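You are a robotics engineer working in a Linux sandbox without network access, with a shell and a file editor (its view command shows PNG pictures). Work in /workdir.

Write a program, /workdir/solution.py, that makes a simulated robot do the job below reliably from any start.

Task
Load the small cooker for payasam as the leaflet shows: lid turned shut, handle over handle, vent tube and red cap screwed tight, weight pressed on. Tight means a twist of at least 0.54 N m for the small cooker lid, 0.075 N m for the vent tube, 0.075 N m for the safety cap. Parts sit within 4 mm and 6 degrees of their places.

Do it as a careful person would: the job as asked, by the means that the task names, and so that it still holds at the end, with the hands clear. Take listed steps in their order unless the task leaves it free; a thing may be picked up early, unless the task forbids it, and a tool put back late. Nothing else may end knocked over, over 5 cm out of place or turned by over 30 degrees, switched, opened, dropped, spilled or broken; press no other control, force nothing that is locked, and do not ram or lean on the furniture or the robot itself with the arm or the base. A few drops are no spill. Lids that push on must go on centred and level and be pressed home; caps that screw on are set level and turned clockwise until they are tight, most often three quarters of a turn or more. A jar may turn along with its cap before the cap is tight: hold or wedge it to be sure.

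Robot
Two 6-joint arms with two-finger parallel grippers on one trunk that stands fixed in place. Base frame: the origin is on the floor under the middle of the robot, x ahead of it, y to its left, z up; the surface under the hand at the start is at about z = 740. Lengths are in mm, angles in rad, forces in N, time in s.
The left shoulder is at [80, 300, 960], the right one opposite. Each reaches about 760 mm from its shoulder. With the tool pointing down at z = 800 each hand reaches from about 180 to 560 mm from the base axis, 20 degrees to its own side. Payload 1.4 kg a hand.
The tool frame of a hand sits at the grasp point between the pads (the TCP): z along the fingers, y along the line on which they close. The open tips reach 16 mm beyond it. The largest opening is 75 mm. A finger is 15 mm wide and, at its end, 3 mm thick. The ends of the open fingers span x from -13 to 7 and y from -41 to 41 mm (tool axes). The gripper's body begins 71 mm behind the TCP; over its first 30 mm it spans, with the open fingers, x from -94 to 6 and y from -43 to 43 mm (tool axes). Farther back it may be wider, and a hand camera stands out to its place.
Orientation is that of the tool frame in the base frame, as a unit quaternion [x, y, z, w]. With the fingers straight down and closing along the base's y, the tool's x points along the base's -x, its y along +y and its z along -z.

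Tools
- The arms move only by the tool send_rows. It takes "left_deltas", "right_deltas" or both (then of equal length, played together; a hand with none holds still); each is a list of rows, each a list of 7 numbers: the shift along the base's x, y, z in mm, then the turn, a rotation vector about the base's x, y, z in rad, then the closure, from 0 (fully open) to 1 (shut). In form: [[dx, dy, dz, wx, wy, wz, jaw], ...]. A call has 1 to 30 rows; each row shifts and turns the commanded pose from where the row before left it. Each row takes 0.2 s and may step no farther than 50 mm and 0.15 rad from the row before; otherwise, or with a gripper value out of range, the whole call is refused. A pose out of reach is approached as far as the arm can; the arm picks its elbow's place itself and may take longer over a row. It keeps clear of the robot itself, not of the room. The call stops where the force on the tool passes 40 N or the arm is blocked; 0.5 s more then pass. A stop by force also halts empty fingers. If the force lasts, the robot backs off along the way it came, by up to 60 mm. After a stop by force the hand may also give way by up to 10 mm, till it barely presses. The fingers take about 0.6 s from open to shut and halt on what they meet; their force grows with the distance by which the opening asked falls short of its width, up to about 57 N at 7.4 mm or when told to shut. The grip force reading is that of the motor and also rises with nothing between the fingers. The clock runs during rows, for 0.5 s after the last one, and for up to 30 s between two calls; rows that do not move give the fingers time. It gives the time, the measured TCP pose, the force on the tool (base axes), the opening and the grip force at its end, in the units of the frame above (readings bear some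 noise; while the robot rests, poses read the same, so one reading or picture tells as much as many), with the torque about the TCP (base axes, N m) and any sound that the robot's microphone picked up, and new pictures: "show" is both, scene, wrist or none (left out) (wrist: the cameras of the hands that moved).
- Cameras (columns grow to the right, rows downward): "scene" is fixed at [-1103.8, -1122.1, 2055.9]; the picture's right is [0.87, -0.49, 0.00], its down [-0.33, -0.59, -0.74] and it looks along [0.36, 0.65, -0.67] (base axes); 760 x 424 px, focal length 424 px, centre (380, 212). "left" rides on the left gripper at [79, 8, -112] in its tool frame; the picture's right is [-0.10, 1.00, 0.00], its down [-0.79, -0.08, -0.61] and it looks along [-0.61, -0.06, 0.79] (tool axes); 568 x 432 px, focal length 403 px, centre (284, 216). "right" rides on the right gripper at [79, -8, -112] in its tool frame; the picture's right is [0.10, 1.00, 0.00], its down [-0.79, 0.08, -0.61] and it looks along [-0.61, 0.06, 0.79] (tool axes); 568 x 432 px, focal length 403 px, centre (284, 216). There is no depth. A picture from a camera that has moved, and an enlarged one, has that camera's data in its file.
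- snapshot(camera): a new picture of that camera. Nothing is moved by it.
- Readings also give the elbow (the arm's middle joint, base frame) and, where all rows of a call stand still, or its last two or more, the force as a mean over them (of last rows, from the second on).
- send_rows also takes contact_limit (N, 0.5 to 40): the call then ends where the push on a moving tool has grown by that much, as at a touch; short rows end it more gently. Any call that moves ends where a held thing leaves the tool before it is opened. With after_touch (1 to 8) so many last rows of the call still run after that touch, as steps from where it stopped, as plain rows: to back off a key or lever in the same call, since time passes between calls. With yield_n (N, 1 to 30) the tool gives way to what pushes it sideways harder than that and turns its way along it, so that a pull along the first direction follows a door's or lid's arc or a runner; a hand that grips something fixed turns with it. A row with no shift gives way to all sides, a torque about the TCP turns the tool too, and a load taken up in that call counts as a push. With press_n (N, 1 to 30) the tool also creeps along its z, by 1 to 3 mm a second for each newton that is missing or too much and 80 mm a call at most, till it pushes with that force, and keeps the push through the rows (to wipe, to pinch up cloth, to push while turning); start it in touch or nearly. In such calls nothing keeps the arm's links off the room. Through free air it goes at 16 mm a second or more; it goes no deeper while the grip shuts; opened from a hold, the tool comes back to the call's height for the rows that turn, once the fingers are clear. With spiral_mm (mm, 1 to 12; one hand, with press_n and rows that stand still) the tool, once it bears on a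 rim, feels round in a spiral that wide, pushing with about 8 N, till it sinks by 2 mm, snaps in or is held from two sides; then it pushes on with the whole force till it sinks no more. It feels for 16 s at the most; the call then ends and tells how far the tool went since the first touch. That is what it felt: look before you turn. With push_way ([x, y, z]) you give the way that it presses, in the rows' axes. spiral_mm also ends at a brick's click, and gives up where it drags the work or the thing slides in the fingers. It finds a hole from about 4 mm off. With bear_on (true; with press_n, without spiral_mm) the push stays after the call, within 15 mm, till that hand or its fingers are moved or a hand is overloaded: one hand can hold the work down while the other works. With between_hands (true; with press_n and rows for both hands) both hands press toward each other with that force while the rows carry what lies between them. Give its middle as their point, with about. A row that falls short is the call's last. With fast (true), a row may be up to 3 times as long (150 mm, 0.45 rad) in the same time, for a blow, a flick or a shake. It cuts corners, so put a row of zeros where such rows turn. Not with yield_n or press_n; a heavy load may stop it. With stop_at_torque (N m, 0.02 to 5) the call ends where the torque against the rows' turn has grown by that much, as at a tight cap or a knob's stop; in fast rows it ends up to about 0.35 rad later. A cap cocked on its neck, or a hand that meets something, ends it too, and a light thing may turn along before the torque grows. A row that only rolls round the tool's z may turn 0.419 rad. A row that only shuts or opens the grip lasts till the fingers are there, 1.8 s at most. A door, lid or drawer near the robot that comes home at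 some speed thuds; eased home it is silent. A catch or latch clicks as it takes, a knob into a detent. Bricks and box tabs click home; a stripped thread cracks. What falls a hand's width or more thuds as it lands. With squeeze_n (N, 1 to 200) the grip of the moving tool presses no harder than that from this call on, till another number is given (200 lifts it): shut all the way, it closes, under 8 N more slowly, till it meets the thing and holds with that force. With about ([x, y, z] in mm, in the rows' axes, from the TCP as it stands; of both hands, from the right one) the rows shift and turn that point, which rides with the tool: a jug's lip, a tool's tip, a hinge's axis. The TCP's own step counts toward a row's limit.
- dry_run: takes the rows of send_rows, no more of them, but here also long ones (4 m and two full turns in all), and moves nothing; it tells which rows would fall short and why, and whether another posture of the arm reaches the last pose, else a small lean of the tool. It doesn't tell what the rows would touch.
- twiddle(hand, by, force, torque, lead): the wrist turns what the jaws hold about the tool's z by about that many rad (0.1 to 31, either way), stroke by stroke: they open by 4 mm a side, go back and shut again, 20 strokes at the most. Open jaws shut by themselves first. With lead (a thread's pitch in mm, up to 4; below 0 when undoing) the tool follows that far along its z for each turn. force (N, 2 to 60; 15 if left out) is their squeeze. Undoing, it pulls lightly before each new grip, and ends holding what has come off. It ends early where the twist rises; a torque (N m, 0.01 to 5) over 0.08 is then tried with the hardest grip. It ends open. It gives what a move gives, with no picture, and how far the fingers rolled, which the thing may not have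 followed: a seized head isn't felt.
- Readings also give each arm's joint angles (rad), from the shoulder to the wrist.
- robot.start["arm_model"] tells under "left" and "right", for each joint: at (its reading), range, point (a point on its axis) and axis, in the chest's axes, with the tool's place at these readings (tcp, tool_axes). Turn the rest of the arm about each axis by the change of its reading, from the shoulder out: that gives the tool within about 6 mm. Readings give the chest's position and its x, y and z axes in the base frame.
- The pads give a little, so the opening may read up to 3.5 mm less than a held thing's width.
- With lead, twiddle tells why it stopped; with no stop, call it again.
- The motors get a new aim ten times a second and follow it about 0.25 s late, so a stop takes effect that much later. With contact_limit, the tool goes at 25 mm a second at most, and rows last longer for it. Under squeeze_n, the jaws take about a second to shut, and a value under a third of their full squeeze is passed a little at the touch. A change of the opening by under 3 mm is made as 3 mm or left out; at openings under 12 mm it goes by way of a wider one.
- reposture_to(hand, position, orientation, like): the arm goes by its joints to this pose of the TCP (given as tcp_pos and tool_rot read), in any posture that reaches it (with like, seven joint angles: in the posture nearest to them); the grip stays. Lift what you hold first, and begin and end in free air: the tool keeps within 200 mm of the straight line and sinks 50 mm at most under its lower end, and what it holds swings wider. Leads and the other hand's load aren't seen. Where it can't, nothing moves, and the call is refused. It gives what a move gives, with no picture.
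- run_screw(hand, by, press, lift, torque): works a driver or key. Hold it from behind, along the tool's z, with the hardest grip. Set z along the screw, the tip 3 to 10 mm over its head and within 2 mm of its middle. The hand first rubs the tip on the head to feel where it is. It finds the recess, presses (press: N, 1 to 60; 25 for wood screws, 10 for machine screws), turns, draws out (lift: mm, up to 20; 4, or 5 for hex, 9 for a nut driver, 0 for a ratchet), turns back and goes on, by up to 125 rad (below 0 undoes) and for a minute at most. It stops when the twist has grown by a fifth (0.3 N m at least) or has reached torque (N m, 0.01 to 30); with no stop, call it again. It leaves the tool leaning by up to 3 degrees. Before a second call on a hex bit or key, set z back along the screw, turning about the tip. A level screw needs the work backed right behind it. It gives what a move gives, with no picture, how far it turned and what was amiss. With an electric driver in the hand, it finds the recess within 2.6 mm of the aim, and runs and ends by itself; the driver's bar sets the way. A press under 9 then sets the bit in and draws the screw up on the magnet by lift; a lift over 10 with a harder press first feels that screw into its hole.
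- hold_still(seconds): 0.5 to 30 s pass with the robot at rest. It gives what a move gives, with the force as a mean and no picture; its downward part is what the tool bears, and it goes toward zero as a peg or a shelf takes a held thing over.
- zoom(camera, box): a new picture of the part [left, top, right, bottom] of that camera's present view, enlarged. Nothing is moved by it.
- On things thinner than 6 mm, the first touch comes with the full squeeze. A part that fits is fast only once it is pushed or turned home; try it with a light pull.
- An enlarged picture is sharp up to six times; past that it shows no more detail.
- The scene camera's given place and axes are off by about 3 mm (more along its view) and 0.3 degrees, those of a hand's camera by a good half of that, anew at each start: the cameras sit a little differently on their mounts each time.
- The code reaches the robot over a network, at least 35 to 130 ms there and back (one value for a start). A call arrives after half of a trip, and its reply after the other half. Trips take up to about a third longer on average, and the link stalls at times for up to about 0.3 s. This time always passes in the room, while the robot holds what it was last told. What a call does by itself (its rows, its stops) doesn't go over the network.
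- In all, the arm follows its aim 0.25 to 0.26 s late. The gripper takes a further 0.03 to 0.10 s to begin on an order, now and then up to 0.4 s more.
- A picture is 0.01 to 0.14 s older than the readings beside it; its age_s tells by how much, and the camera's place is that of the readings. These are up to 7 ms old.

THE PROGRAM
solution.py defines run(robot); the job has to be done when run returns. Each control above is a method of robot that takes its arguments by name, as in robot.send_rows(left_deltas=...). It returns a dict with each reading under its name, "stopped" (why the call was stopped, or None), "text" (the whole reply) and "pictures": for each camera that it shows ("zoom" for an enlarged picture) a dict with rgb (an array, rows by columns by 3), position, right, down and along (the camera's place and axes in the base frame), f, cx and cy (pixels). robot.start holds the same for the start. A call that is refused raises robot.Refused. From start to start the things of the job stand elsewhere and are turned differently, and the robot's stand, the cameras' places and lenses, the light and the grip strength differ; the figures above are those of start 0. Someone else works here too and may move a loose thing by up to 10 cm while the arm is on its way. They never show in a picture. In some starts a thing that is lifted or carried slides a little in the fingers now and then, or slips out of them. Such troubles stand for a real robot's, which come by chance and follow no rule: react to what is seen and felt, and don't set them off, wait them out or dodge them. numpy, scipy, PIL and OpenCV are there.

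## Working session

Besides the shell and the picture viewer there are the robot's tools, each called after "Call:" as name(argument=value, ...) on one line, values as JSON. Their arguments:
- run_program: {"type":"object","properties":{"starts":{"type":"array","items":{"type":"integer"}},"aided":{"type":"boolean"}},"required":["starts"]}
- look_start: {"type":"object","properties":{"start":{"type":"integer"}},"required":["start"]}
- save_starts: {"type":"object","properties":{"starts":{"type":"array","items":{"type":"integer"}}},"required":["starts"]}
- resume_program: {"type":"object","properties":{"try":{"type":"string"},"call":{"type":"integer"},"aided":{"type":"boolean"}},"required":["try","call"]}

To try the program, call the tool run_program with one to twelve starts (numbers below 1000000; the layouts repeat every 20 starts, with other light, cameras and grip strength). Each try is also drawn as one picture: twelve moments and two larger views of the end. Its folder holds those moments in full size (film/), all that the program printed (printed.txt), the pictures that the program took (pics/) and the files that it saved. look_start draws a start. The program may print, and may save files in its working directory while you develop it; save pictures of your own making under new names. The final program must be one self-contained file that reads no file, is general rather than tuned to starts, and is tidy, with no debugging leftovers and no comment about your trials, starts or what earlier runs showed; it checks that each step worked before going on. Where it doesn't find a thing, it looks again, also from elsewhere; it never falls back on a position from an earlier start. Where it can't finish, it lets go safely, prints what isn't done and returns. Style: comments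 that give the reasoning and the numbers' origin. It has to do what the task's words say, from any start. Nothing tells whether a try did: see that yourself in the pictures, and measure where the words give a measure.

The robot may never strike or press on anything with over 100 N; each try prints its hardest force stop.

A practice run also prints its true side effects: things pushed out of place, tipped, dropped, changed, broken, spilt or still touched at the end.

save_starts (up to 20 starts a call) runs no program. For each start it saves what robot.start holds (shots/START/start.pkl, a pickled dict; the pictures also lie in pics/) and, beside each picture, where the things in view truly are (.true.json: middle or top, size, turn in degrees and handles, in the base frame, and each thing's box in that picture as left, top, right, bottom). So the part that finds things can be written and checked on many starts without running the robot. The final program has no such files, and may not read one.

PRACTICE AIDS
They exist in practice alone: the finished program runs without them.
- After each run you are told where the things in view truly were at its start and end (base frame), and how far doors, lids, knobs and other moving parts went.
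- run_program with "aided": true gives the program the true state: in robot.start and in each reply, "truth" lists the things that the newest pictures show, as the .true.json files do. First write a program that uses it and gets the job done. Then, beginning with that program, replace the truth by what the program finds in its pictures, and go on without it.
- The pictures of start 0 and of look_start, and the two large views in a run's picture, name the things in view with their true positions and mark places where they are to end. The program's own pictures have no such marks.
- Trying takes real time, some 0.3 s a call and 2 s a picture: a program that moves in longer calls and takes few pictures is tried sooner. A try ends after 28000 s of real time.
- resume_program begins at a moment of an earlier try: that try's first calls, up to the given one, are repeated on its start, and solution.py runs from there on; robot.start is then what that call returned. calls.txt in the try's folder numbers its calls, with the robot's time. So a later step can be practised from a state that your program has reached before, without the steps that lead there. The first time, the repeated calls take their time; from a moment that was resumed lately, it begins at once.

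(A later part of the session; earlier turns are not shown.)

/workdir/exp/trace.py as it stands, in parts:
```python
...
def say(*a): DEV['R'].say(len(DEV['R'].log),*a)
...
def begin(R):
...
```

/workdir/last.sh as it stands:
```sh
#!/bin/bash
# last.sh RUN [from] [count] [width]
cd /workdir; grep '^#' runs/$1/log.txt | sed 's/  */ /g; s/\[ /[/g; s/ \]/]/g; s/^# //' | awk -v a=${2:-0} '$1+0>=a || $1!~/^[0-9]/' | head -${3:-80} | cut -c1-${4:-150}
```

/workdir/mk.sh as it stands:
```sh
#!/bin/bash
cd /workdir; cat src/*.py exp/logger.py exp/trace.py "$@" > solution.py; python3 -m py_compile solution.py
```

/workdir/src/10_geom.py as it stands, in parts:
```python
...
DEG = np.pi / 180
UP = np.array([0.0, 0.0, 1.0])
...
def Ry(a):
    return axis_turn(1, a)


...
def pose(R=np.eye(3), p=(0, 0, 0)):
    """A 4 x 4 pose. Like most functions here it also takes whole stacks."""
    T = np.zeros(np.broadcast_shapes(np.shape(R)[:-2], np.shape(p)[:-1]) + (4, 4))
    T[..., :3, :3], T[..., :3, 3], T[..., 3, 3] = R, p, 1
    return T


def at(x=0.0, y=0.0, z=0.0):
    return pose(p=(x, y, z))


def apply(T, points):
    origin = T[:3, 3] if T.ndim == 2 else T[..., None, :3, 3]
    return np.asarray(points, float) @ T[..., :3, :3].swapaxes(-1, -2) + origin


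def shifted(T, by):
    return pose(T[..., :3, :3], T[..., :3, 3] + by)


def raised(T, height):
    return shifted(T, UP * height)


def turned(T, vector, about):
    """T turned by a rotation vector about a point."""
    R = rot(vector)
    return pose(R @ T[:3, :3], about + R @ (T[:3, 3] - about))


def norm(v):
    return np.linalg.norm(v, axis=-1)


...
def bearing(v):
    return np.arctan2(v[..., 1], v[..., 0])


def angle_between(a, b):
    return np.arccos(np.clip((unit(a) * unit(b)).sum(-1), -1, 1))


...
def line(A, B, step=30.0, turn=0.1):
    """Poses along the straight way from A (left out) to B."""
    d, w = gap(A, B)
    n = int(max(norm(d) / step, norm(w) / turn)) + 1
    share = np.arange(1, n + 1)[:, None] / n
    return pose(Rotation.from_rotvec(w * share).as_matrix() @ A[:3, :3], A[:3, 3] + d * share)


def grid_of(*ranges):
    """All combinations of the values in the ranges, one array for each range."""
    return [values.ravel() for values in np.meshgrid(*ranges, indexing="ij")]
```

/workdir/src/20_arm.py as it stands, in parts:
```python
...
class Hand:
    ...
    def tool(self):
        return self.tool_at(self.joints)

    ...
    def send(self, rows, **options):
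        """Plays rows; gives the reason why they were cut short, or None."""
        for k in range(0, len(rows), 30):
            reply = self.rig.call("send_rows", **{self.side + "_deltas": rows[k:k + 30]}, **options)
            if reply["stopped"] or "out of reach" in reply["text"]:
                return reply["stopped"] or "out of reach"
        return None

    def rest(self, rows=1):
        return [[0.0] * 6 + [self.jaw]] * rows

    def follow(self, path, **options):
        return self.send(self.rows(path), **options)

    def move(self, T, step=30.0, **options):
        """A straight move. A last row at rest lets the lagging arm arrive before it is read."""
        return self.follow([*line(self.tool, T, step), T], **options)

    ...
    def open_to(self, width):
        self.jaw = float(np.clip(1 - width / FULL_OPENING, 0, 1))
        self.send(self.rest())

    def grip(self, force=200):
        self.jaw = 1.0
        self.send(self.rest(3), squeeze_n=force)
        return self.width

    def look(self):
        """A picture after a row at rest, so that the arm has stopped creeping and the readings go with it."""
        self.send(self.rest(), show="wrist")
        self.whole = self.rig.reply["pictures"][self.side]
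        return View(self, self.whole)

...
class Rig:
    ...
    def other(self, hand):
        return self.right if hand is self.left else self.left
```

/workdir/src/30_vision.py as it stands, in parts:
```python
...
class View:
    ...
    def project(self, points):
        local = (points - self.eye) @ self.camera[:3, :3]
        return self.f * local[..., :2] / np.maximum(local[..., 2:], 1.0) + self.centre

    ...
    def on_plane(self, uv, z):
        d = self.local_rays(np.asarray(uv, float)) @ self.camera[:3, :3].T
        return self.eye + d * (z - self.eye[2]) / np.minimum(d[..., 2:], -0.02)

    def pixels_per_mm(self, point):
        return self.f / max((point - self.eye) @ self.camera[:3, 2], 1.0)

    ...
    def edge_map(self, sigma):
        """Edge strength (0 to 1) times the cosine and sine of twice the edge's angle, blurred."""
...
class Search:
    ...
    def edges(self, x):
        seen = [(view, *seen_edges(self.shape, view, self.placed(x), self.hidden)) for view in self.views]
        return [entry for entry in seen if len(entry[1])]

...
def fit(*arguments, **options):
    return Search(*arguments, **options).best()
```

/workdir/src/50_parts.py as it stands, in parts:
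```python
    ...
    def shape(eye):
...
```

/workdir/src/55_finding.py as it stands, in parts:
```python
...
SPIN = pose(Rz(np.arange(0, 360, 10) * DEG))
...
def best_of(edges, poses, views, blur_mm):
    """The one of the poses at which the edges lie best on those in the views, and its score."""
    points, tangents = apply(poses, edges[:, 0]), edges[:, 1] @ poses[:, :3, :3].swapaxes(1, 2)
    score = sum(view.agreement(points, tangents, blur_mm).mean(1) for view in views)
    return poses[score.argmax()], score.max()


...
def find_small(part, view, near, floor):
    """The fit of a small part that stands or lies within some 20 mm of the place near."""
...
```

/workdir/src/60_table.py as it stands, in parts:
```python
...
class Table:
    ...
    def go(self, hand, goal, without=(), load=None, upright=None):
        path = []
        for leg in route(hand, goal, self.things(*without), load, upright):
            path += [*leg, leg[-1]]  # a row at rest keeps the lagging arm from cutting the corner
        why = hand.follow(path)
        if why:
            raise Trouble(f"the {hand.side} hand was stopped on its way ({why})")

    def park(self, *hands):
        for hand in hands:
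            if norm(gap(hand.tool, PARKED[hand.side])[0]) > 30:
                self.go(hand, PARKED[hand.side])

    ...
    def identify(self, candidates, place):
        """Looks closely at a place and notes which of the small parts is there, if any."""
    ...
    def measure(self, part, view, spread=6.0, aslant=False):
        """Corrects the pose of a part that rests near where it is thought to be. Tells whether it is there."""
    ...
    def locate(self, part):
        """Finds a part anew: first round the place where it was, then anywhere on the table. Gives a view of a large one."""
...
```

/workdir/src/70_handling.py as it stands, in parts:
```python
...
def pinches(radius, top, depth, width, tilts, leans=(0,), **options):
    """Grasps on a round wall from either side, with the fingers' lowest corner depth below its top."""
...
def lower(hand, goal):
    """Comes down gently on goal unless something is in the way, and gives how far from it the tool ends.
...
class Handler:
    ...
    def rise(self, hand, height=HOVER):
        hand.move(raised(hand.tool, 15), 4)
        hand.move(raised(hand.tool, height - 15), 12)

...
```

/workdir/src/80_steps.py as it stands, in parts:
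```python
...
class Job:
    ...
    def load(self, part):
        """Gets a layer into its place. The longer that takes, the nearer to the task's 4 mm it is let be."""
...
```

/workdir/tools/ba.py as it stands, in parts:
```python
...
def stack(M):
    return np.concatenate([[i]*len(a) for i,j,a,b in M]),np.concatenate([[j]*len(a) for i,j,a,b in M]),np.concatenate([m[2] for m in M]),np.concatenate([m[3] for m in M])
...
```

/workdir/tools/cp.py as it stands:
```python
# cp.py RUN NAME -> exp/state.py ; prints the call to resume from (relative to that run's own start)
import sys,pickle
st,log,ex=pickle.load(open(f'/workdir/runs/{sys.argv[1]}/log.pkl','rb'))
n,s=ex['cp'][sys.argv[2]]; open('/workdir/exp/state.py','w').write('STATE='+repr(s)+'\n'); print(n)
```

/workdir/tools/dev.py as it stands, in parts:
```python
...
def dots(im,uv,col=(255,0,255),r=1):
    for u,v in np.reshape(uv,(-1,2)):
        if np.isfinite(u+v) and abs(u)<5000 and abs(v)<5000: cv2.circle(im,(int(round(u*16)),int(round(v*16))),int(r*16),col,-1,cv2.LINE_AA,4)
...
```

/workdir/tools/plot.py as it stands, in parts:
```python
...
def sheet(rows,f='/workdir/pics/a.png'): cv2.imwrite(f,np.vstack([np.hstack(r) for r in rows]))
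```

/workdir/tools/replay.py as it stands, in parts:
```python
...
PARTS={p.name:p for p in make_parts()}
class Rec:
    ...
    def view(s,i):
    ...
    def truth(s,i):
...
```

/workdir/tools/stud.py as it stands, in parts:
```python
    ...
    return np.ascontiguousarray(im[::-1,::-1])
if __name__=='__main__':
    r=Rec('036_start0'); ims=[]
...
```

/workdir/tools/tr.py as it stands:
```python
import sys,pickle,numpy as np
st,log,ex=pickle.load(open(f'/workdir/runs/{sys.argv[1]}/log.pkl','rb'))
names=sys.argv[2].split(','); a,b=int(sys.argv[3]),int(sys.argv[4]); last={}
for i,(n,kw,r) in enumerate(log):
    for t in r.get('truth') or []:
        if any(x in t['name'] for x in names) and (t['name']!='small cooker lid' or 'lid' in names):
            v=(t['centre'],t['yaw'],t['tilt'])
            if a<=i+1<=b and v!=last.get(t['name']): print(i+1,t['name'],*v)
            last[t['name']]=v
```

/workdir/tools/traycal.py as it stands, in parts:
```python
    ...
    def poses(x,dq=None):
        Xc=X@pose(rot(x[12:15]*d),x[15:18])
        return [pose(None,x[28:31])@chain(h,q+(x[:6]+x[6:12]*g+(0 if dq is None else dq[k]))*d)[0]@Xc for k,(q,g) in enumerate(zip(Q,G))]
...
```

```bash
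cd /workdir && cat > tools/smallset.py <<'EOF'
# collects identify() close-ups from the logs: (run, call, near, truths)
import sys,glob,re,os; sys.path.insert(0,'/workdir/tools')
from replay import *
TN={'vent tube':'vent tube','red cap':'safety cap','weight':'whistle weight'}
out=[]
for d in sorted(glob.glob('/workdir/runs/0[23]*')):
    run=os.path.basename(d)
    if not os.path.exists(d+'/log.pkl'): continue
    calls=sorted({int(m.group(1)) for l in open(d+'/log.txt') if (m:=re.match(r'# (\d+) +small',l))})
    if not calls: continue
    try: r=Rec(run)
    except Exception as e: print(run,e); continue
    for i in calls:
        try: v=r.view(i)
        except Exception as e: print(run,i,e); continue
        t=r.truth(i); near=v.on_plane([v.rgb.shape[1]/2,v.rgb.shape[0]/2],752.)
        tr={n:(np.array(t[k]['centre'],float),t[k]['tilt']) for n,k in TN.items() if k in t and norm(np.array(t[k]['centre'])-near)<40}
        out.append((run,i,near,tr))
pickle.dump(out,open('/tmp/smallset.pkl','wb')); print(len(out),sum(bool(o[3]) for o in out))
from collections import Counter; print(Counter((o[0]) for o in out))
EOF
python3 tools/smallset.py; cat tools/offl.py | head -30
```

```text
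144 111
Counter({'039_start3': 50, '038_start0': 9, '039_start2': 9, '036_start0': 7, '030_start1': 4, '027_start0': 3, '027_start1': 3, '028_start0': 3, '028_start1': 3, '028_start2': 3, '029_start0': 3, '029_start1': 3, '029_start2': 3, '030_start0': 3, '031_start0': 3, '031_start2': 3, '032_start0': 3, '032_start1': 3, '032_start3': 3, '032_start5': 3, '034_start0': 3, '034_start1': 3, '034_start5': 3, '035_start0': 3, '035_start3': 3, '039_start5': 3, '037_start0': 2})
import sys; sys.path.insert(0,'/workdir/tools')
from dev import *
exec(open('/workdir/exp/truths.py').read(),globals())
TN={'cooker':'small cooker','grid':'cooker grid','dal pan':'dal pan','jaggery pan':'jaggery pan','pan cover':'pan cover','gasket':'rubber gasket','lid':'small cooker lid','vent tube':'vent tube','red cap':'safety cap','weight':'whistle weight'}
def tpose(t):
    c=np.array(t['centre'],float); y=t['yaw']*DEG
    if t['tilt']>45: return pose(Rz(y)@Ry(np.pi/2),c)@at(0,0,-t['size'][2]/2)
    return pose(Rz(y),c-{'small cooker':42.7,'small cooker lid':48}.get(t['name'],0)*heading(y)-UP*t['size'][2]/2)
def offjob(n):
    st=pickle.load(open(f'/workdir/shots/{n}/start.pkl','rb')); J=Job(FakeRobot(st)); t=J.table
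    d={x['name']:x for x in LAYOUTS[n]}
    for p in t.parts:
        if TN[p.name] in d: p.T=tpose(d[TN[p.name]])
    tr=sorted([x for x in LAYOUTS[n] if x['name']=='green tray'],key=lambda x:-x['centre'][1])
    t.trays=np.array([[*x['centre'][:2],x['yaw']*DEG+np.pi/2] for x in tr])
    t.furniture=[Thing("tray", TRAY_SOLIDS, pose(Rz(yaw), (x, y, TABLE))) for x, y, yaw in t.trays]
    x0=t.trays[1][0]-185; t.top=np.array([[x0,t.trays[1][1]-250],[x0+700,t.trays[1][1]-250],[x0+700,t.trays[0][1]+250],[x0,t.trays[0][1]+250]])
    if 'cooker leaflet' in d:
        l=d['cooker leaflet']; t.leaflet=Thing('leaflet',[Box((0,60),(-210,210),(0,328))],pose(Rz(l['yaw']*DEG+np.pi/2),[*l['centre'][:2],740])@at(-96)@pose(Ry(36*DEG)))
    return J
```

```bash
cd /workdir && cat > /tmp/s1.py <<'EOF'
import sys,time; sys.path.insert(0,'/workdir/tools')
from replay import *
r=Rec('039_start3'); part=PARTS['vent tube']
for i in (624,631,692,849):
    v=r.view(i); near=v.on_plane([v.rgb.shape[1]/2,v.rgb.shape[0]/2],752.); floor=744
    shifts = np.stack(grid_of(np.arange(-20, 21, 2.0), np.arange(-20, 21, 2.0), 0), 1)
    lying = pose(p=near * [1, 1, 0] + UP * (floor + part.radius)) @ SPIN @ pose(Ry(np.pi / 2)) @ at(z=-0.35 * part.height)
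    g=[best_of(part.shape(apply(inv(T), v.eye))[::2], shifted(T, shifts), [v], 1.0) for T in lying]
    print(i,near,v.pixels_per_mm(near),v.rgb.shape)
    for T,s in sorted(g,key=lambda x:-x[1])[:5]: print('  ',round(s,3),round(bearing(T[:3,2])/DEG),apply(T,UP*16).round())
EOF
python3 /tmp/s1.py
```

```text
624 [ 565.3  -344.86  752.  ] 5.061953674122915 (432, 568, 3)
   0.126 -60 [ 564. -361.  754.]
   0.119 -70 [ 561. -363.  754.]
   0.101 -80 [ 560. -364.  754.]
   0.096 -50 [ 566. -361.  754.]
   0.085 110 [ 570. -338.  754.]
631 [ 572.01 -344.08  752.  ] 5.119364041177739 (432, 568, 3)
   0.106 -60 [ 558. -348.  754.]
   0.102 -70 [ 558. -349.  754.]
   0.093 -80 [ 557. -349.  754.]
   0.091 110 [ 558. -348.  754.]
   0.089 120 [ 556. -348.  754.]
692 [ 576.13 -346.19  752.  ] 5.136575915767052 (432, 568, 3)
   0.124 -70 [ 564. -365.  754.]
   0.121 -60 [ 565. -362.  754.]
   0.104 120 [ 564. -346.  754.]
   0.099 -80 [ 557. -351.  754.]
   0.096 -160 [ 566. -350.  754.]
849 [ 578.17 -346.18  752.  ] 5.1321291907098825 (432, 568, 3)
   0.098 -70 [ 564. -349.  754.]
   0.095 -60 [ 563. -348.  754.]
   0.093 110 [ 557. -350.  754.]
   0.09 120 [ 568. -340.  754.]
   0.088 -160 [ 566. -350.  754.]
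```

```bash
cd /workdir && cat > /tmp/s2.py <<'EOF'
import sys,time; sys.path.insert(0,'/workdir/tools')
from replay import *
import multiprocessing as mp
def within(view, points, tangents, reach_mm):
    size = 2*int(reach_mm * view.pixels_per_mm(points.reshape(-1, 3).mean(0)))+1
    key=('w',size)
    if key not in view._edge_maps:
        e=view.edge_map(0.5); disc=cv2.getStructuringElement(cv2.MORPH_ELLIPSE,(size,size))
        s=norm(e); a=np.arange(12)*np.pi/6
        view._edge_maps[key]=np.array([cv2.dilate((s*(e@[np.cos(b),np.sin(b)]>0.85*s)).astype(np.float32),disc) for b in a])
    M=view._edge_maps[key]
    uv=view.project(points); t=view.project(points+tangents)-uv
    k=np.round(2*np.arctan2(-t[...,0],t[...,1])/(np.pi/6)).astype(int)%12
    u,v=np.clip(np.round(uv),0,[M.shape[2]-1,M.shape[1]-1]).astype(int).T
    return M[k,v.T,u.T]
def best2(edges, poses, view, reach):
    points, tangents = apply(poses, edges[:, 0]), edges[:, 1] @ poses[:, :3, :3].swapaxes(1, 2)
    score = within(view,points,tangents,reach).mean(1)
    return poses[score.argmax()], score.max()
def find2(part, view, near, floor, top=3):
    shifts = np.stack(grid_of(np.arange(-21, 22, 1.5), np.arange(-21, 22, 1.5), 0), 1)
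    lying = pose(p=near * [1, 1, 0] + UP * (floor + part.radius)) @ SPIN @ pose(Ry(np.pi / 2)) @ at(z=-0.35 * part.height)
    guesses = [best2(part.shape(apply(inv(T), view.eye))[::2], shifted(T, shifts), view, REACH) for T in [at(near[0], near[1], floor), *lying]]
    guesses = guesses[:1] + sorted(guesses[1:], key=lambda guess: -guess[1])[:top]
    F=[fit(part.shape, [view], T, (1.5, 1.5, 3), (3, 3, 5), apply(T, UP * part.height / 2), grain=0.25) for T, _ in guesses]
    return max(F, key=lambda found: found.support), int(np.argmax([f.support for f in F]))
REACH=float(sys.argv[1]); R={}
def job(o):
    run,i,near,tr=o
    if run not in R: R.clear(); R[run]=Rec(run)
    v=R[run].view(i); res=[]
    for n in ('vent tube','red cap','weight'):
        p=PARTS[n]; t0=time.time(); f,k=find2(p,v,near,744) if REACH else (find_small(p,v,near,744),0)
        e=norm((apply(f.T,UP*p.height/2)-tr[n][0])[:2]) if n in tr else None
        res.append((run,i,n,f.support,f.count,e,k,time.time()-t0))
    return res
if __name__=='__main__':
    S=pickle.load(open('/tmp/smallset.pkl','rb'))
    S=[o for k,o in enumerate(S) if o[0]!='039_start3' or o[1]<900]
    with mp.Pool(2) as P: A=[x for r in P.map(job,S,8) for x in r]
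    pickle.dump(A,open(f'/tmp/s2_{REACH}.pkl','wb'))
    for n in ('vent tube','red cap','weight'):
        pos=[a for a in A if a[2]==n and a[5] is not None]; neg=[a for a in A if a[2]==n and a[5] is None]
        print(n,'pos',np.sort([a[3] for a in pos])[:9].round(2),len(pos),'neg',np.sort([a[3] for a in neg])[::-1][:6].round(2),'rank',np.bincount([a[6] for a in pos]))
        print('   ',[(a[0][:3]+a[0][9:],a[1],round(a[3],2),round(a[5])) for a in pos if a[3]<.55 or a[5]>9][:8])
    print(np.mean([a[7] for a in A]))
EOF
export OMP_NUM_THREADS=1 OPENBLAS_NUM_THREADS=1; time python3 /tmp/s2.py 1.0
```

```text
vent tube pos [0.21 0.26 0.29 0.33 0.37 0.38 0.46 0.5  0.53] 47 neg [0.43 0.42 0.42 0.41 0.41 0.4 ] rank [ 9 22 15  1]
    [('0270', 47, 0.37, 8), ('0271', 48, 0.21, 17), ('0280', 47, 0.5, 4), ('0282', 47, 0.29, 7), ('0290', 47, 0.33, 7), ('0291', 48, 0.26, 9), ('0292', 47, 0.53, 6), ('0393', 888, 0.38, 4)]
red cap pos [0.27 0.39 0.41 0.42 0.43 0.43 0.45 0.45 0.46] 26 neg [0.65 0.65 0.64 0.64 0.64 0.64] rank [26]
    [('0281', 52, 0.46, 2), ('0282', 52, 0.45, 3), ('0291', 52, 0.46, 3), ('0292', 52, 0.48, 5), ('0301', 58, 0.41, 6), ('0310', 52, 0.42, 3), ('0312', 51, 0.5, 2), ('0321', 52, 0.27, 6)]
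weight pos [0.61 0.62 0.64 0.66 0.67 0.67 0.69 0.7  0.7 ] 31 neg [0.46 0.4  0.38 0.37 0.37 0.37] rank [ 3 13  8  7]
    []
0.7900277813275655
real	2m32.103s
user	4m42.827s
sys	0m2.834s
```

```bash
cd /workdir && cat > /tmp/s3.py <<'EOF'
import sys; sys.argv=[0,'1.0']+sys.argv[1:]; sys.path.insert(0,'/tmp')
from s2 import *
ims=[]
for a in sys.argv[2:]:
    run,i,n=a.split(':'); n={'v':'vent tube','c':'red cap','w':'weight'}[n]; r=Rec(run[:3]+'_start'+run[3:]); v=r.view(int(i))
    near=v.on_plane([v.rgb.shape[1]/2,v.rgb.shape[0]/2],752.)
    F,k=find2(PARTS[n],v,near,744); im=u8(v).copy(); uv=v.project(F.points)
    dots(im,uv[F.hits],(0,255,0),1.2); dots(im,uv[~F.hits],(255,0,255),1.2); ims.append(np.ascontiguousarray(im[66:366,134:434])); print(a,round(F.support,2),round(angle_between(F.T[:3,2],UP)/DEG),r.truth(int(i))[TN[n]]['tilt'])
sheet(ims,4,'a',1,flip=False)
EOF
python3 /tmp/s3.py 0270:47:v 0271:48:v 0282:47:v 0393:888:v 0321:52:c 0301:58:c 0310:52:c 0281:52:c
```

```text
0270:47:v 0.37 94 90
0271:48:v 0.21 87 90
0282:47:v 0.29 89 90
0393:888:v 0.38 105 109
0321:52:c 0.27 2 0
0301:58:c 0.41 1 0
0310:52:c 0.42 0 0
0281:52:c 0.46 1 0
```

View /workdir/pics/a.png

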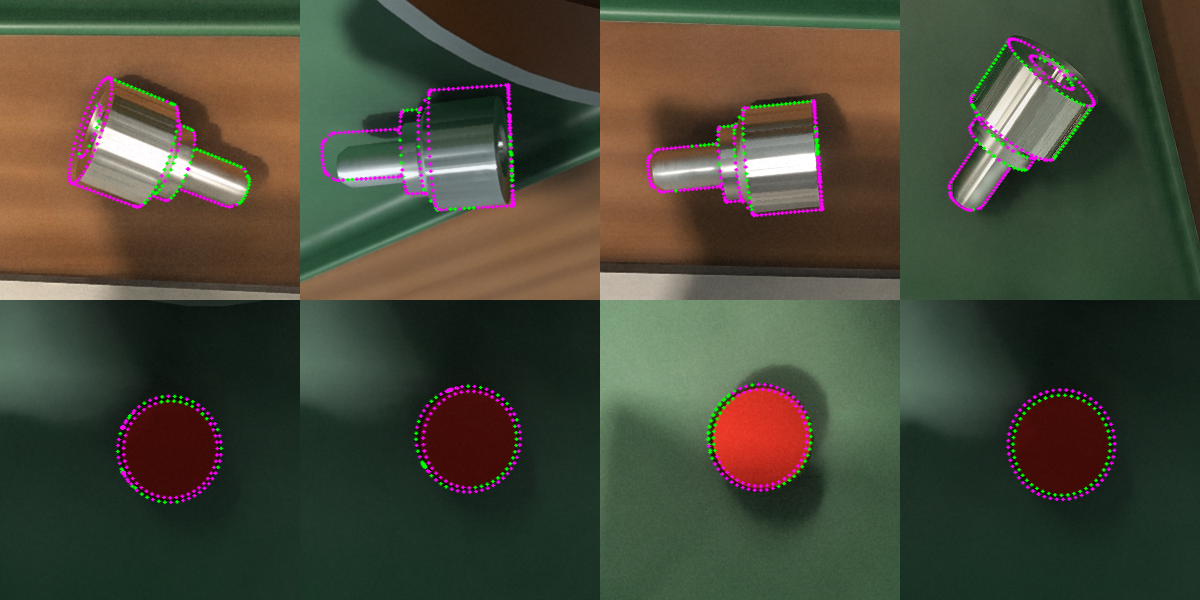

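```bash
cd /workdir && ./last.sh 039_start5 58 900 140 | grep -vE "fit_level (covered|cooker)" | head -32; python3 tools/tr.py 039_start5 "cooker grid,pan cover" 1 400 | head -20
```

```text
69 lower 1.7 [-2.6 -1. -0.1]
70 grip 28.8 [-4.1 -0.9 0.8]
81 fit inspect grid l s0.14 n50 d[12.78 0.5 1.39] tilt0.8 err[-159.49 -137.68 1.39]
81 inspect grid False
85 fit fit_level body l s0.39 n141 d[1.95 -4.27 1.87] tilt0.0 
85 fit measure grid l s0.45 n165 d[2.63 -4.73 2.05] tilt6.4 err[3.21 -1.42 2.05]
85 large grid s0.39 err[2.53 -0.96 1.86]
88 fit fit_level body l s0.41 n150 d[-0.56 -0.46 1.38] tilt0.0 
88 fit measure grid l s0.51 n186 d[-0.02 -1.1 1.77] tilt6.0 err[2.51 -2.06 1.77]
88 plan grid left 1.94 pick[514. 116. 772.] z[0.34 -0. -0.94] place[385. -64. 795.] z[0.32 -0.25 -0.92] w3
92 fit fit_level body l s0.58 n131 d[2.41 2.15 0.26] tilt0.0 
92 fit measure grid l s0.56 n126 d[2.54 2.04 0.03] tilt0.1 err[4.51 0.61 0.03]
95 fit fit_level body l s0.52 n103 d[-0.88 -1.42 -0.56] tilt0.0 
95 fit measure grid l s0.46 n93 d[-0.54 -1.45 -0.74] tilt0.2 err[3.83 -0.72 -0.74]
98 lower 0.8 [1.1 -0.3 6.7]
99 grip 2.1 [-2.3 0.1 4.9]
100 TROUBLE the grid slipped out of the fingers
104 fit inspect grid l s0.14 n50 d[12.74 -2.89 0.88] tilt0.6 err[-167.33 -147.25 0.88]
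104 inspect grid False
108 fit fit_level body l s0.40 n136 d[6.51 4.22 1.97] tilt0.0 
108 fit measure grid l s0.49 n165 d[7.28 3.86 2.58] tilt6.8 err[3.79 -1.83 2.58]
108 plan grid left 1.94 pick[522. 121. 772.] z[0.34 -0. -0.94] place[381. -57. 795.] z[0.35 -0.19 -0.92] w3
112 fit fit_level body l s0.56 n125 d[0.69 1.61 1.07] tilt0.0 
112 fit measure grid l s0.43 n92 d[-3.96 2.04 5.46] tilt1.7 err[-0.95 0.57 5.46]
115 fit fit_level body l s0.50 n102 d[0.32 -0.17 -0.48] tilt0.0 
115 fit measure grid l s0.50 n102 d[0.33 -0.25 -0.59] tilt0.2 err[4.03 -0.11 -0.59]
118 lower 1.2 [-0.3 0.4 3.8]
119 grip 1.9 [0. 0.2 3.8]
121 fit regard grid l s0.49 n106 d[4.02 3.27 -11.61] tilt8.8 err[5.08 0.61 0.04]
121 fit with_holes grid l s0.75 n375 d[-0.23 0.56 0.84] tilt9.2 err[4.85 1.17 0.88]
124 fit regard grid l s0.43 n93 d[-0.14 -0.08 -0.46] tilt22.0 err[3.7 -0.39 -1.33]
124 fit with_holes grid l s0.74 n370 d[0.11 0.06 0.5] tilt22.1 err[3.81 -0.33 -0.84]
1 cooker grid [510.0, 59.0, 753.0] 88.0 0
1 pan cover [350.0, 66.0, 757.0] 88.0 0
99 cooker grid [517.0, 58.0, 753.0] 96.0 0
100 cooker grid [517.0, 64.0, 753.0] 97.0 0
119 cooker grid [517.0, 63.0, 753.0] 98.0 0
120 cooker grid [517.0, 68.0, 781.0] 102.0 9
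122 cooker grid [270.0, 92.0, 942.0] -3.0 21
123 cooker grid [249.0, 98.0, 949.0] -16.0 22
125 cooker grid [295.0, 84.0, 765.0] -34.0 165
```

```bash
cd /workdir && grep -E "^(99|100|119|12[0-5]) " runs/039_start5/log.txt | sed 's/send_rows//; s/the commanded pose.*//' | cut -c1-220; grep -c . /dev/null; for f in runs/0[23]*/log.txt; do grep -H "left the tool" $f | sed 's/runs\///; s/\/log.txt//; s/send_rows//; s/ F\[.*w\([0-9.]*\) g/ w\1 g/; s/(.*//' | cut -c1-130; done
```

```text
99 t225.9  left {'left_deltas': 3, 'squeeze_n': 200} p[511.3, 107.4, 778.7] F[-2.3, 0.1, 4.9] M[-0.08, 0.01, -0.08] w2.1 g50.6  
100 t227.6  left {'left_deltas': 7} p[512.2, 109.5, 817.8] F[-0.2, -0.7, -1.3] M[-0.03, -0.04, 0.02] w0.0 g39.0 stopped in row 7 (left hand): the held thing left the tool; 
119 t270.4  left {'left_deltas': 3, 'squeeze_n': 200} p[519.6, 111.8, 779.0] F[0.0, 0.2, 3.8] M[-0.14, 0.03, -0.14] w1.9 g51.1  
120 t272.3  left {'left_deltas': 7} p[516.9, 115.3, 817.6] F[0.1, 0.5, -2.4] M[0.0, 0.01, 0.0] w1.7 g51.2  
121 t273.1  left {'left_deltas': 1, 'show': 'wrist'} p[516.9, 115.3, 817.7] F[0.4, -0.5, -1.9] M[0.04, 0.02, 0.06] w1.7 g50.9  
122 t280.1  left {'left_deltas': 30} p[313.9, 66.4, 992.3] F[-0.1, 0.3, -0.6] M[-0.03, -0.06, -0.02] w1.7 g51.2  
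123 t281.9  left {'left_deltas': 6} p[286.5, 60.9, 999.4] F[1.7, -0.8, -0.7] M[-0.01, -0.05, 0.03] w1.7 g50.7  
124 t282.7  left {'left_deltas': 1, 'show': 'wrist'} p[286.5, 60.9, 999.4] F[-0.3, -1.2, -0.8] M[0.0, -0.03, 0.03] w1.7 g50.9  
125 t285.8  left {'left_deltas': 18} p[319.1, 3.3, 989.1] F[-1.0, 1.1, -0.9] M[-0.01, 0.02, -0.02] w0.0 g38.6 stopped in row 8 (left hand): the held thing left the tool; 
0
022_start0:459 t885.1  right {'right_deltas': 3, 'squeeze_n': 25} p[370.3, -553.1, 767.1] w21.0 g21.9 stopped in row 1 
022_start0:540 t978.8  right {'right_deltas': 30} p[366.0, -554.3, 801.3] w0.0 g44.1 stopped in row 12 
022_start0:# STOPPED stopped in row 12 
027_start0:91 t188.2  left {'left_deltas': 24} p[402.7, -129.8, 934.1] w0.0 g40.0 stopped in row 22 
027_start0:# 91 TROUBLE the left hand was stopped on its way 
027_start1:207 t421.7  right {'right_deltas': 21} p[445.5, -312.9, 911.1] w0.0 g40.7 stopped in row 5 
027_start1:# 207 TROUBLE the right hand was stopped on its way 
030_start0:96 t215.2  right {'right_deltas': 4, 'contact_limit': 10} p[362.1, -100.5, 797.5] w0.0 g42.4 stopped in row 4 
030_start1:101 t246.4  left {'left_deltas': 8} p[384.2, 28.2, 1044.2] w0.0 g35.5 stopped in row 7 
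030_start1:# 101 TROUBLE the left hand was stopped on its way 
034_start5:221 t458.2  right {'right_deltas': 7} p[504.5, -367.5, 824.9] w0.0 g39.7 stopped in row 7 
039_start3:272 t667.5  right {'right_deltas': 7} p[510.9, -314.2, 828.8] w0.0 g40.9 stopped in row 7 
039_start3:291 t704.1  right {'right_deltas': 7} p[517.7, -321.4, 829.9] w0.0 g40.6 stopped in row 7 
039_start5:100 t227.6  left {'left_deltas': 7} p[512.2, 109.5, 817.8] w0.0 g39.0 stopped in row 7 
039_start5:125 t285.8  left {'left_deltas': 18} p[319.1, 3.3, 989.1] w0.0 g38.6 stopped in row 8 
039_start5:# 125 TROUBLE the left hand was stopped on its way 
```

```bash
cd /workdir && for f in runs/03[2-9]*/log.txt; do grep -H "fit regard" $f | grep -vE " lid " | sed 's/runs\///; s/\/log.txt:#//; s/ *fit regard//; s/err.*//; s/  */ /g; s/\[ /[/' | python3 -c "
import sys,re
last=None
for l in sys.stdin:
    m=re.search(r'(\d+) ([a-z ]+) [lr] s([\d.]+) n\d+ d\[(.*?)\]',l); c=int(m[1]); n=m[2]; d=[float(x) for x in m[4].split()]
    if last and last[1]==n and 0<c-last[0]<8 and max(map(abs,d))>1.5 and float(m[3])>.4: print(l.strip())
    last=(c,n)
"; done | head -30; cat /workdir/runs/039_start5/printed.txt | head -5; ls runs/039_start5
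```

```text
032_start3 98 grid l s0.41 n49 d[-6.1 5.15 0.25] tilt16.7
032_start3 168 jaggery pan r s0.83 n105 d[0.44 1.55 -1.64] tilt4.7
032_start3 242 gasket r s0.68 n102 d[0.86 0.96 -3.52] tilt2.9
032_start5 100 grid l s0.60 n83 d[2.44 1.19 -0.69] tilt16.9
032_start5 394 gasket r s0.68 n89 d[0.64 3.18 -2.12] tilt1.6
034_start5 342 gasket r s0.70 n95 d[-2.44 -1. -2.28] tilt1.4
Trouble: the grid slipped out of the fingers.
Trouble: the left hand was stopped on its way (stopped in row 8 (left hand): the held thing left the tool; the commanded pose is now the measured one).
Trouble: the grid is nowhere to be seen.
Trouble: the grid is nowhere to be seen.
Trouble: the grid is nowhere to be seen.
calls.txt
film
film.png
log.pkl
log.txt
pics
printed.txt
solution.py
```

```bash
cd /workdir && python3 tools/tr.py 027_start0 "cooker grid" 85 95 | tail -3; python3 tools/tr.py 030_start1 "cooker grid" 95 104 | tail -4; grep -h "LAND grid" runs/03*/log.txt | cut -c1-120; python3 tools/cp.py 039_start2 survey; cat tools/ed.py
```

```text
89 cooker grid [455.0, 12.0, 753.0] 84.0 0
90 cooker grid [450.0, 15.0, 779.0] 80.0 10
91 cooker grid [409.0, -115.0, 749.0] 22.0 0
99 cooker grid [579.0, 14.0, 778.0] 89.0 9
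100 cooker grid [368.0, 51.0, 973.0] -18.0 20
101 cooker grid [358.0, 81.0, 764.0] -51.0 13
102 cooker grid [349.0, 76.0, 756.0] -49.0 9
# 104 LAND grid tilt18/21 w0.8 f1.8 est[-1.3  0.8 19.3] true[ 3.3 15.6 20.5] final[ 4.5 14.1  4. ] t0 seen[ 4.2 12.7  4.
# 114 LAND grid tilt17/16 w2.3 f0.6 est[-0.3 -0.3 19.2] true[ 0.8 -5.3 18.4] final[ 1.4 -5.1  4. ] t0 seen[ 1.5 -5.3  4.
# 113 LAND grid tilt17/15 w0.8 f1.0 est[-0.5  1.3 20.1] true[ 3.7  9.7 16.4] final[4.9 9.4 4. ] t0 seen[4.5 9.2 4.6]
# 174 LAND grid tilt17/17 w1.9 f-0.8 est[-0.  -0.7 18.7] true[-0.7 -0.3 18.4] final[ 1.3 -0.9  4. ] t0 seen[ 1.  -0.7  4
# 137 LAND grid tilt22/22 w1.4 f0.0 est[ 0.2 -0.5 22.7] true[ 2.2 -2.1 22.7] final[ 3.6 -3.1  4. ] t0 seen[ 3.1 -2.4  4.
# 153 LAND grid tilt22/22 w1.7 f0.2 est[ 0.1 -1.  22.9] true[-0.8 -4.2 22.7] final[ 1.8 -2.1  4. ] t0 seen[ 1.7 -2.7  4.
# 156 LAND grid tilt19/20 w1.6 f0.1 est[-1.2  0.5 21.6] true[-1.6 -4.4 21.5] final[ 1.4 -3.7  4. ] t0 seen[ 2.5 -3.2  4.
# 162 LAND grid tilt22/22 w1.7 f0.3 est[-0.7 -1.1 23.3] true[-4.5 -1.1 21.6] final[-3.2 -1.1  4. ] t0 seen[-3.1 -1.2  5.
93
def sub(f,a,b):
    f='/workdir/'+f; s=open(f).read(); assert s.count(a)==1,(f,a,s.count(a)); open(f,'w').write(s.replace(a,b))
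def between(f,a,b,new):
    f='/workdir/'+f; s=open(f).read(); i=s.index(a); j=s.index(b,i) if b else len(s); open(f,'w').write(s[:i]+new+s[j:])
```

```bash
cd /workdir && cat > exp/e17.py <<'EOF'
@traced
def run(R):
    J=begin(R); H=J.handler; t=J.table; g=J.layers[0]
    def st(h): tr=R.truth['cooker grid']; return f"t{tr['tilt']} w{h.width}"
    for tilt,depth,press in [(20,7.5,0),(0,6.5,0),(0,6.5,1.5),(10,7,1.5),(20,7.5,1.5),(30,7.5,1.5),(-15,7.5,1.5)]:
        t.locate(g)
        plan=H.plan(g,pinches(58.5,18,depth,3,(tilt,)),None)
        if plan is None: continue
        h=plan.hand
        t.park(J.rig.other(h)); h.open_to(24); t.go(h,raised(plan.pick,30)); rel=inv(g.T)@plan.pick; t.measure(g,h.look()); plan.pick=g.T@rel
        lower(h,plan.pick)
        if press: h.send(h.rest(6),press_n=5,push_way=[0,0,-1]); f=h.force; h.jaw=1.0; h.send(h.rest(5),press_n=5,push_way=[0,0,-1],squeeze_n=200)
        else: f=h.force; h.grip()
        out=[f'f{f[2]} dz{h.tool[2,3]-plan.pick[2,3]:.1f} w{h.width}']
        top=raised(plan.pick,65); h.move(top,8); out.append(st(h))
        for k in range(4):
            a=shifted(turned(top,UP*.3,top[:3,3]),UP*15); b=turned(top,-UP*.3,top[:3,3])
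            h.follow([*line(top,a),*line(a,b),*line(b,a),*line(a,b),*line(b,top),top]); out.append(st(h))
        say('GRIP',tilt,depth,press,*out)
        h.move(raised(plan.pick,30),8); lower(h,plan.pick); h.open_to(14); H.rise(h)
EOF
./mk.sh exp/state.py exp/e17.py
```

```text
(no output)
```

Call:
resume_program(try="039_start2", call=93, aided=true)

```text
start 2: the program ran to its end; ended at 655 s after 179 calls; force stops 0; side effects: none; picture: runs/040_start2/film.png
truly, at the start (base frame, mm): small cooker middle [445.0, -130.0, 801.0], turned -180.0 degrees; cooker grid middle [549.0, 56.0, 753.0], turned 91.0 degrees; dal pan middle [360.0, -315.0, 762.0], turned 90.0 degrees; jaggery pan middle [497.0, -302.0, 762.0], turned 90.0 degrees; pan cover middle [374.0, 56.0, 758.0], turned -30.0 degrees; rubber gasket middle [467.0, -560.0, 749.0], turned 90.0 degrees; small cooker lid middle [437.0, 308.0, 769.0], turned 144.0 degrees; vent tube middle [616.0, -338.0, 750.0], turned -80.0 degrees; safety cap middle [346.0, -500.0, 751.0], turned 104.0 degrees; whistle weight middle [373.0, -424.0, 756.0], turned -143.0 degrees; green tray middle [435.0, -455.0, 746.0], turned -90.0 degrees; green tray middle [467.0, 195.0, 746.0], turned -89.0 degrees
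truly, at the end (base frame, mm): small cooker middle [445.0, -130.0, 801.0], turned -180.0 degrees; cooker grid middle [549.0, 118.0, 753.0], turned 102.0 degrees; dal pan middle [360.0, -315.0, 762.0], turned 90.0 degrees; jaggery pan middle [497.0, -302.0, 762.0], turned 90.0 degrees; pan cover middle [374.0, 56.0, 758.0], turned -30.0 degrees; rubber gasket middle [467.0, -560.0, 749.0], turned 90.0 degrees; small cooker lid middle [437.0, 308.0, 769.0], turned 144.0 degrees; vent tube middle [616.0, -338.0, 750.0], turned -80.0 degrees; safety cap middle [346.0, -500.0, 751.0], turned 104.0 degrees; whistle weight middle [373.0, -424.0, 756.0], turned -143.0 degrees; green tray middle [467.0, 194.0, 746.0], turned -89.0 degrees; green tray middle [435.0, -455.0, 746.0], turned -90.0 degrees; cooker leaflet middle [748.0, -206.0, 873.0], turned -90.0 degrees
```

```bash
cd /workdir && grep -E "GRIP|CRASH|TROUBLE" runs/040_start2/log.txt | cut -c1-200
```

```text
# 19 GRIP 20 7.5 0 f4.4 dz1.9 w0.0 t0 w0.0 t0 w0.0 t0 w0.0 t0 w0.0 t0 w0.0
# 46 GRIP 0 6.5 0 f1.5 dz-0.3 w2.2 t9 w2.0 t9 w2.0 t9 w2.0 t9 w2.0 t9 w2.0
# 71 GRIP 0 6.5 1.5 f6.5 dz-1.0 w2.2 t9 w2.0 t10 w2.0 t9 w2.0 t9 w2.0 t9 w2.0
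# 96 GRIP 10 7 1.5 f7.8 dz0.5 w3.2 t8 w3.1 t8 w3.1 t8 w3.1 t8 w3.1 t9 w3.1
# 121 GRIP 20 7.5 1.5 f6.3 dz0.3 w2.0 t6 w1.8 t6 w1.8 t6 w1.8 t6 w1.8 t6 w1.8
# 146 GRIP 30 7.5 1.5 f8.3 dz0.3 w2.0 t9 w1.6 t9 w1.6 t9 w1.6 t9 w1.6 t9 w1.6
# 171 GRIP -15 7.5 1.5 f6.3 dz1.7 w2.9 t1 w2.9 t2 w2.9 t1 w2.9 t1 w2.9 t1 w2.9
```

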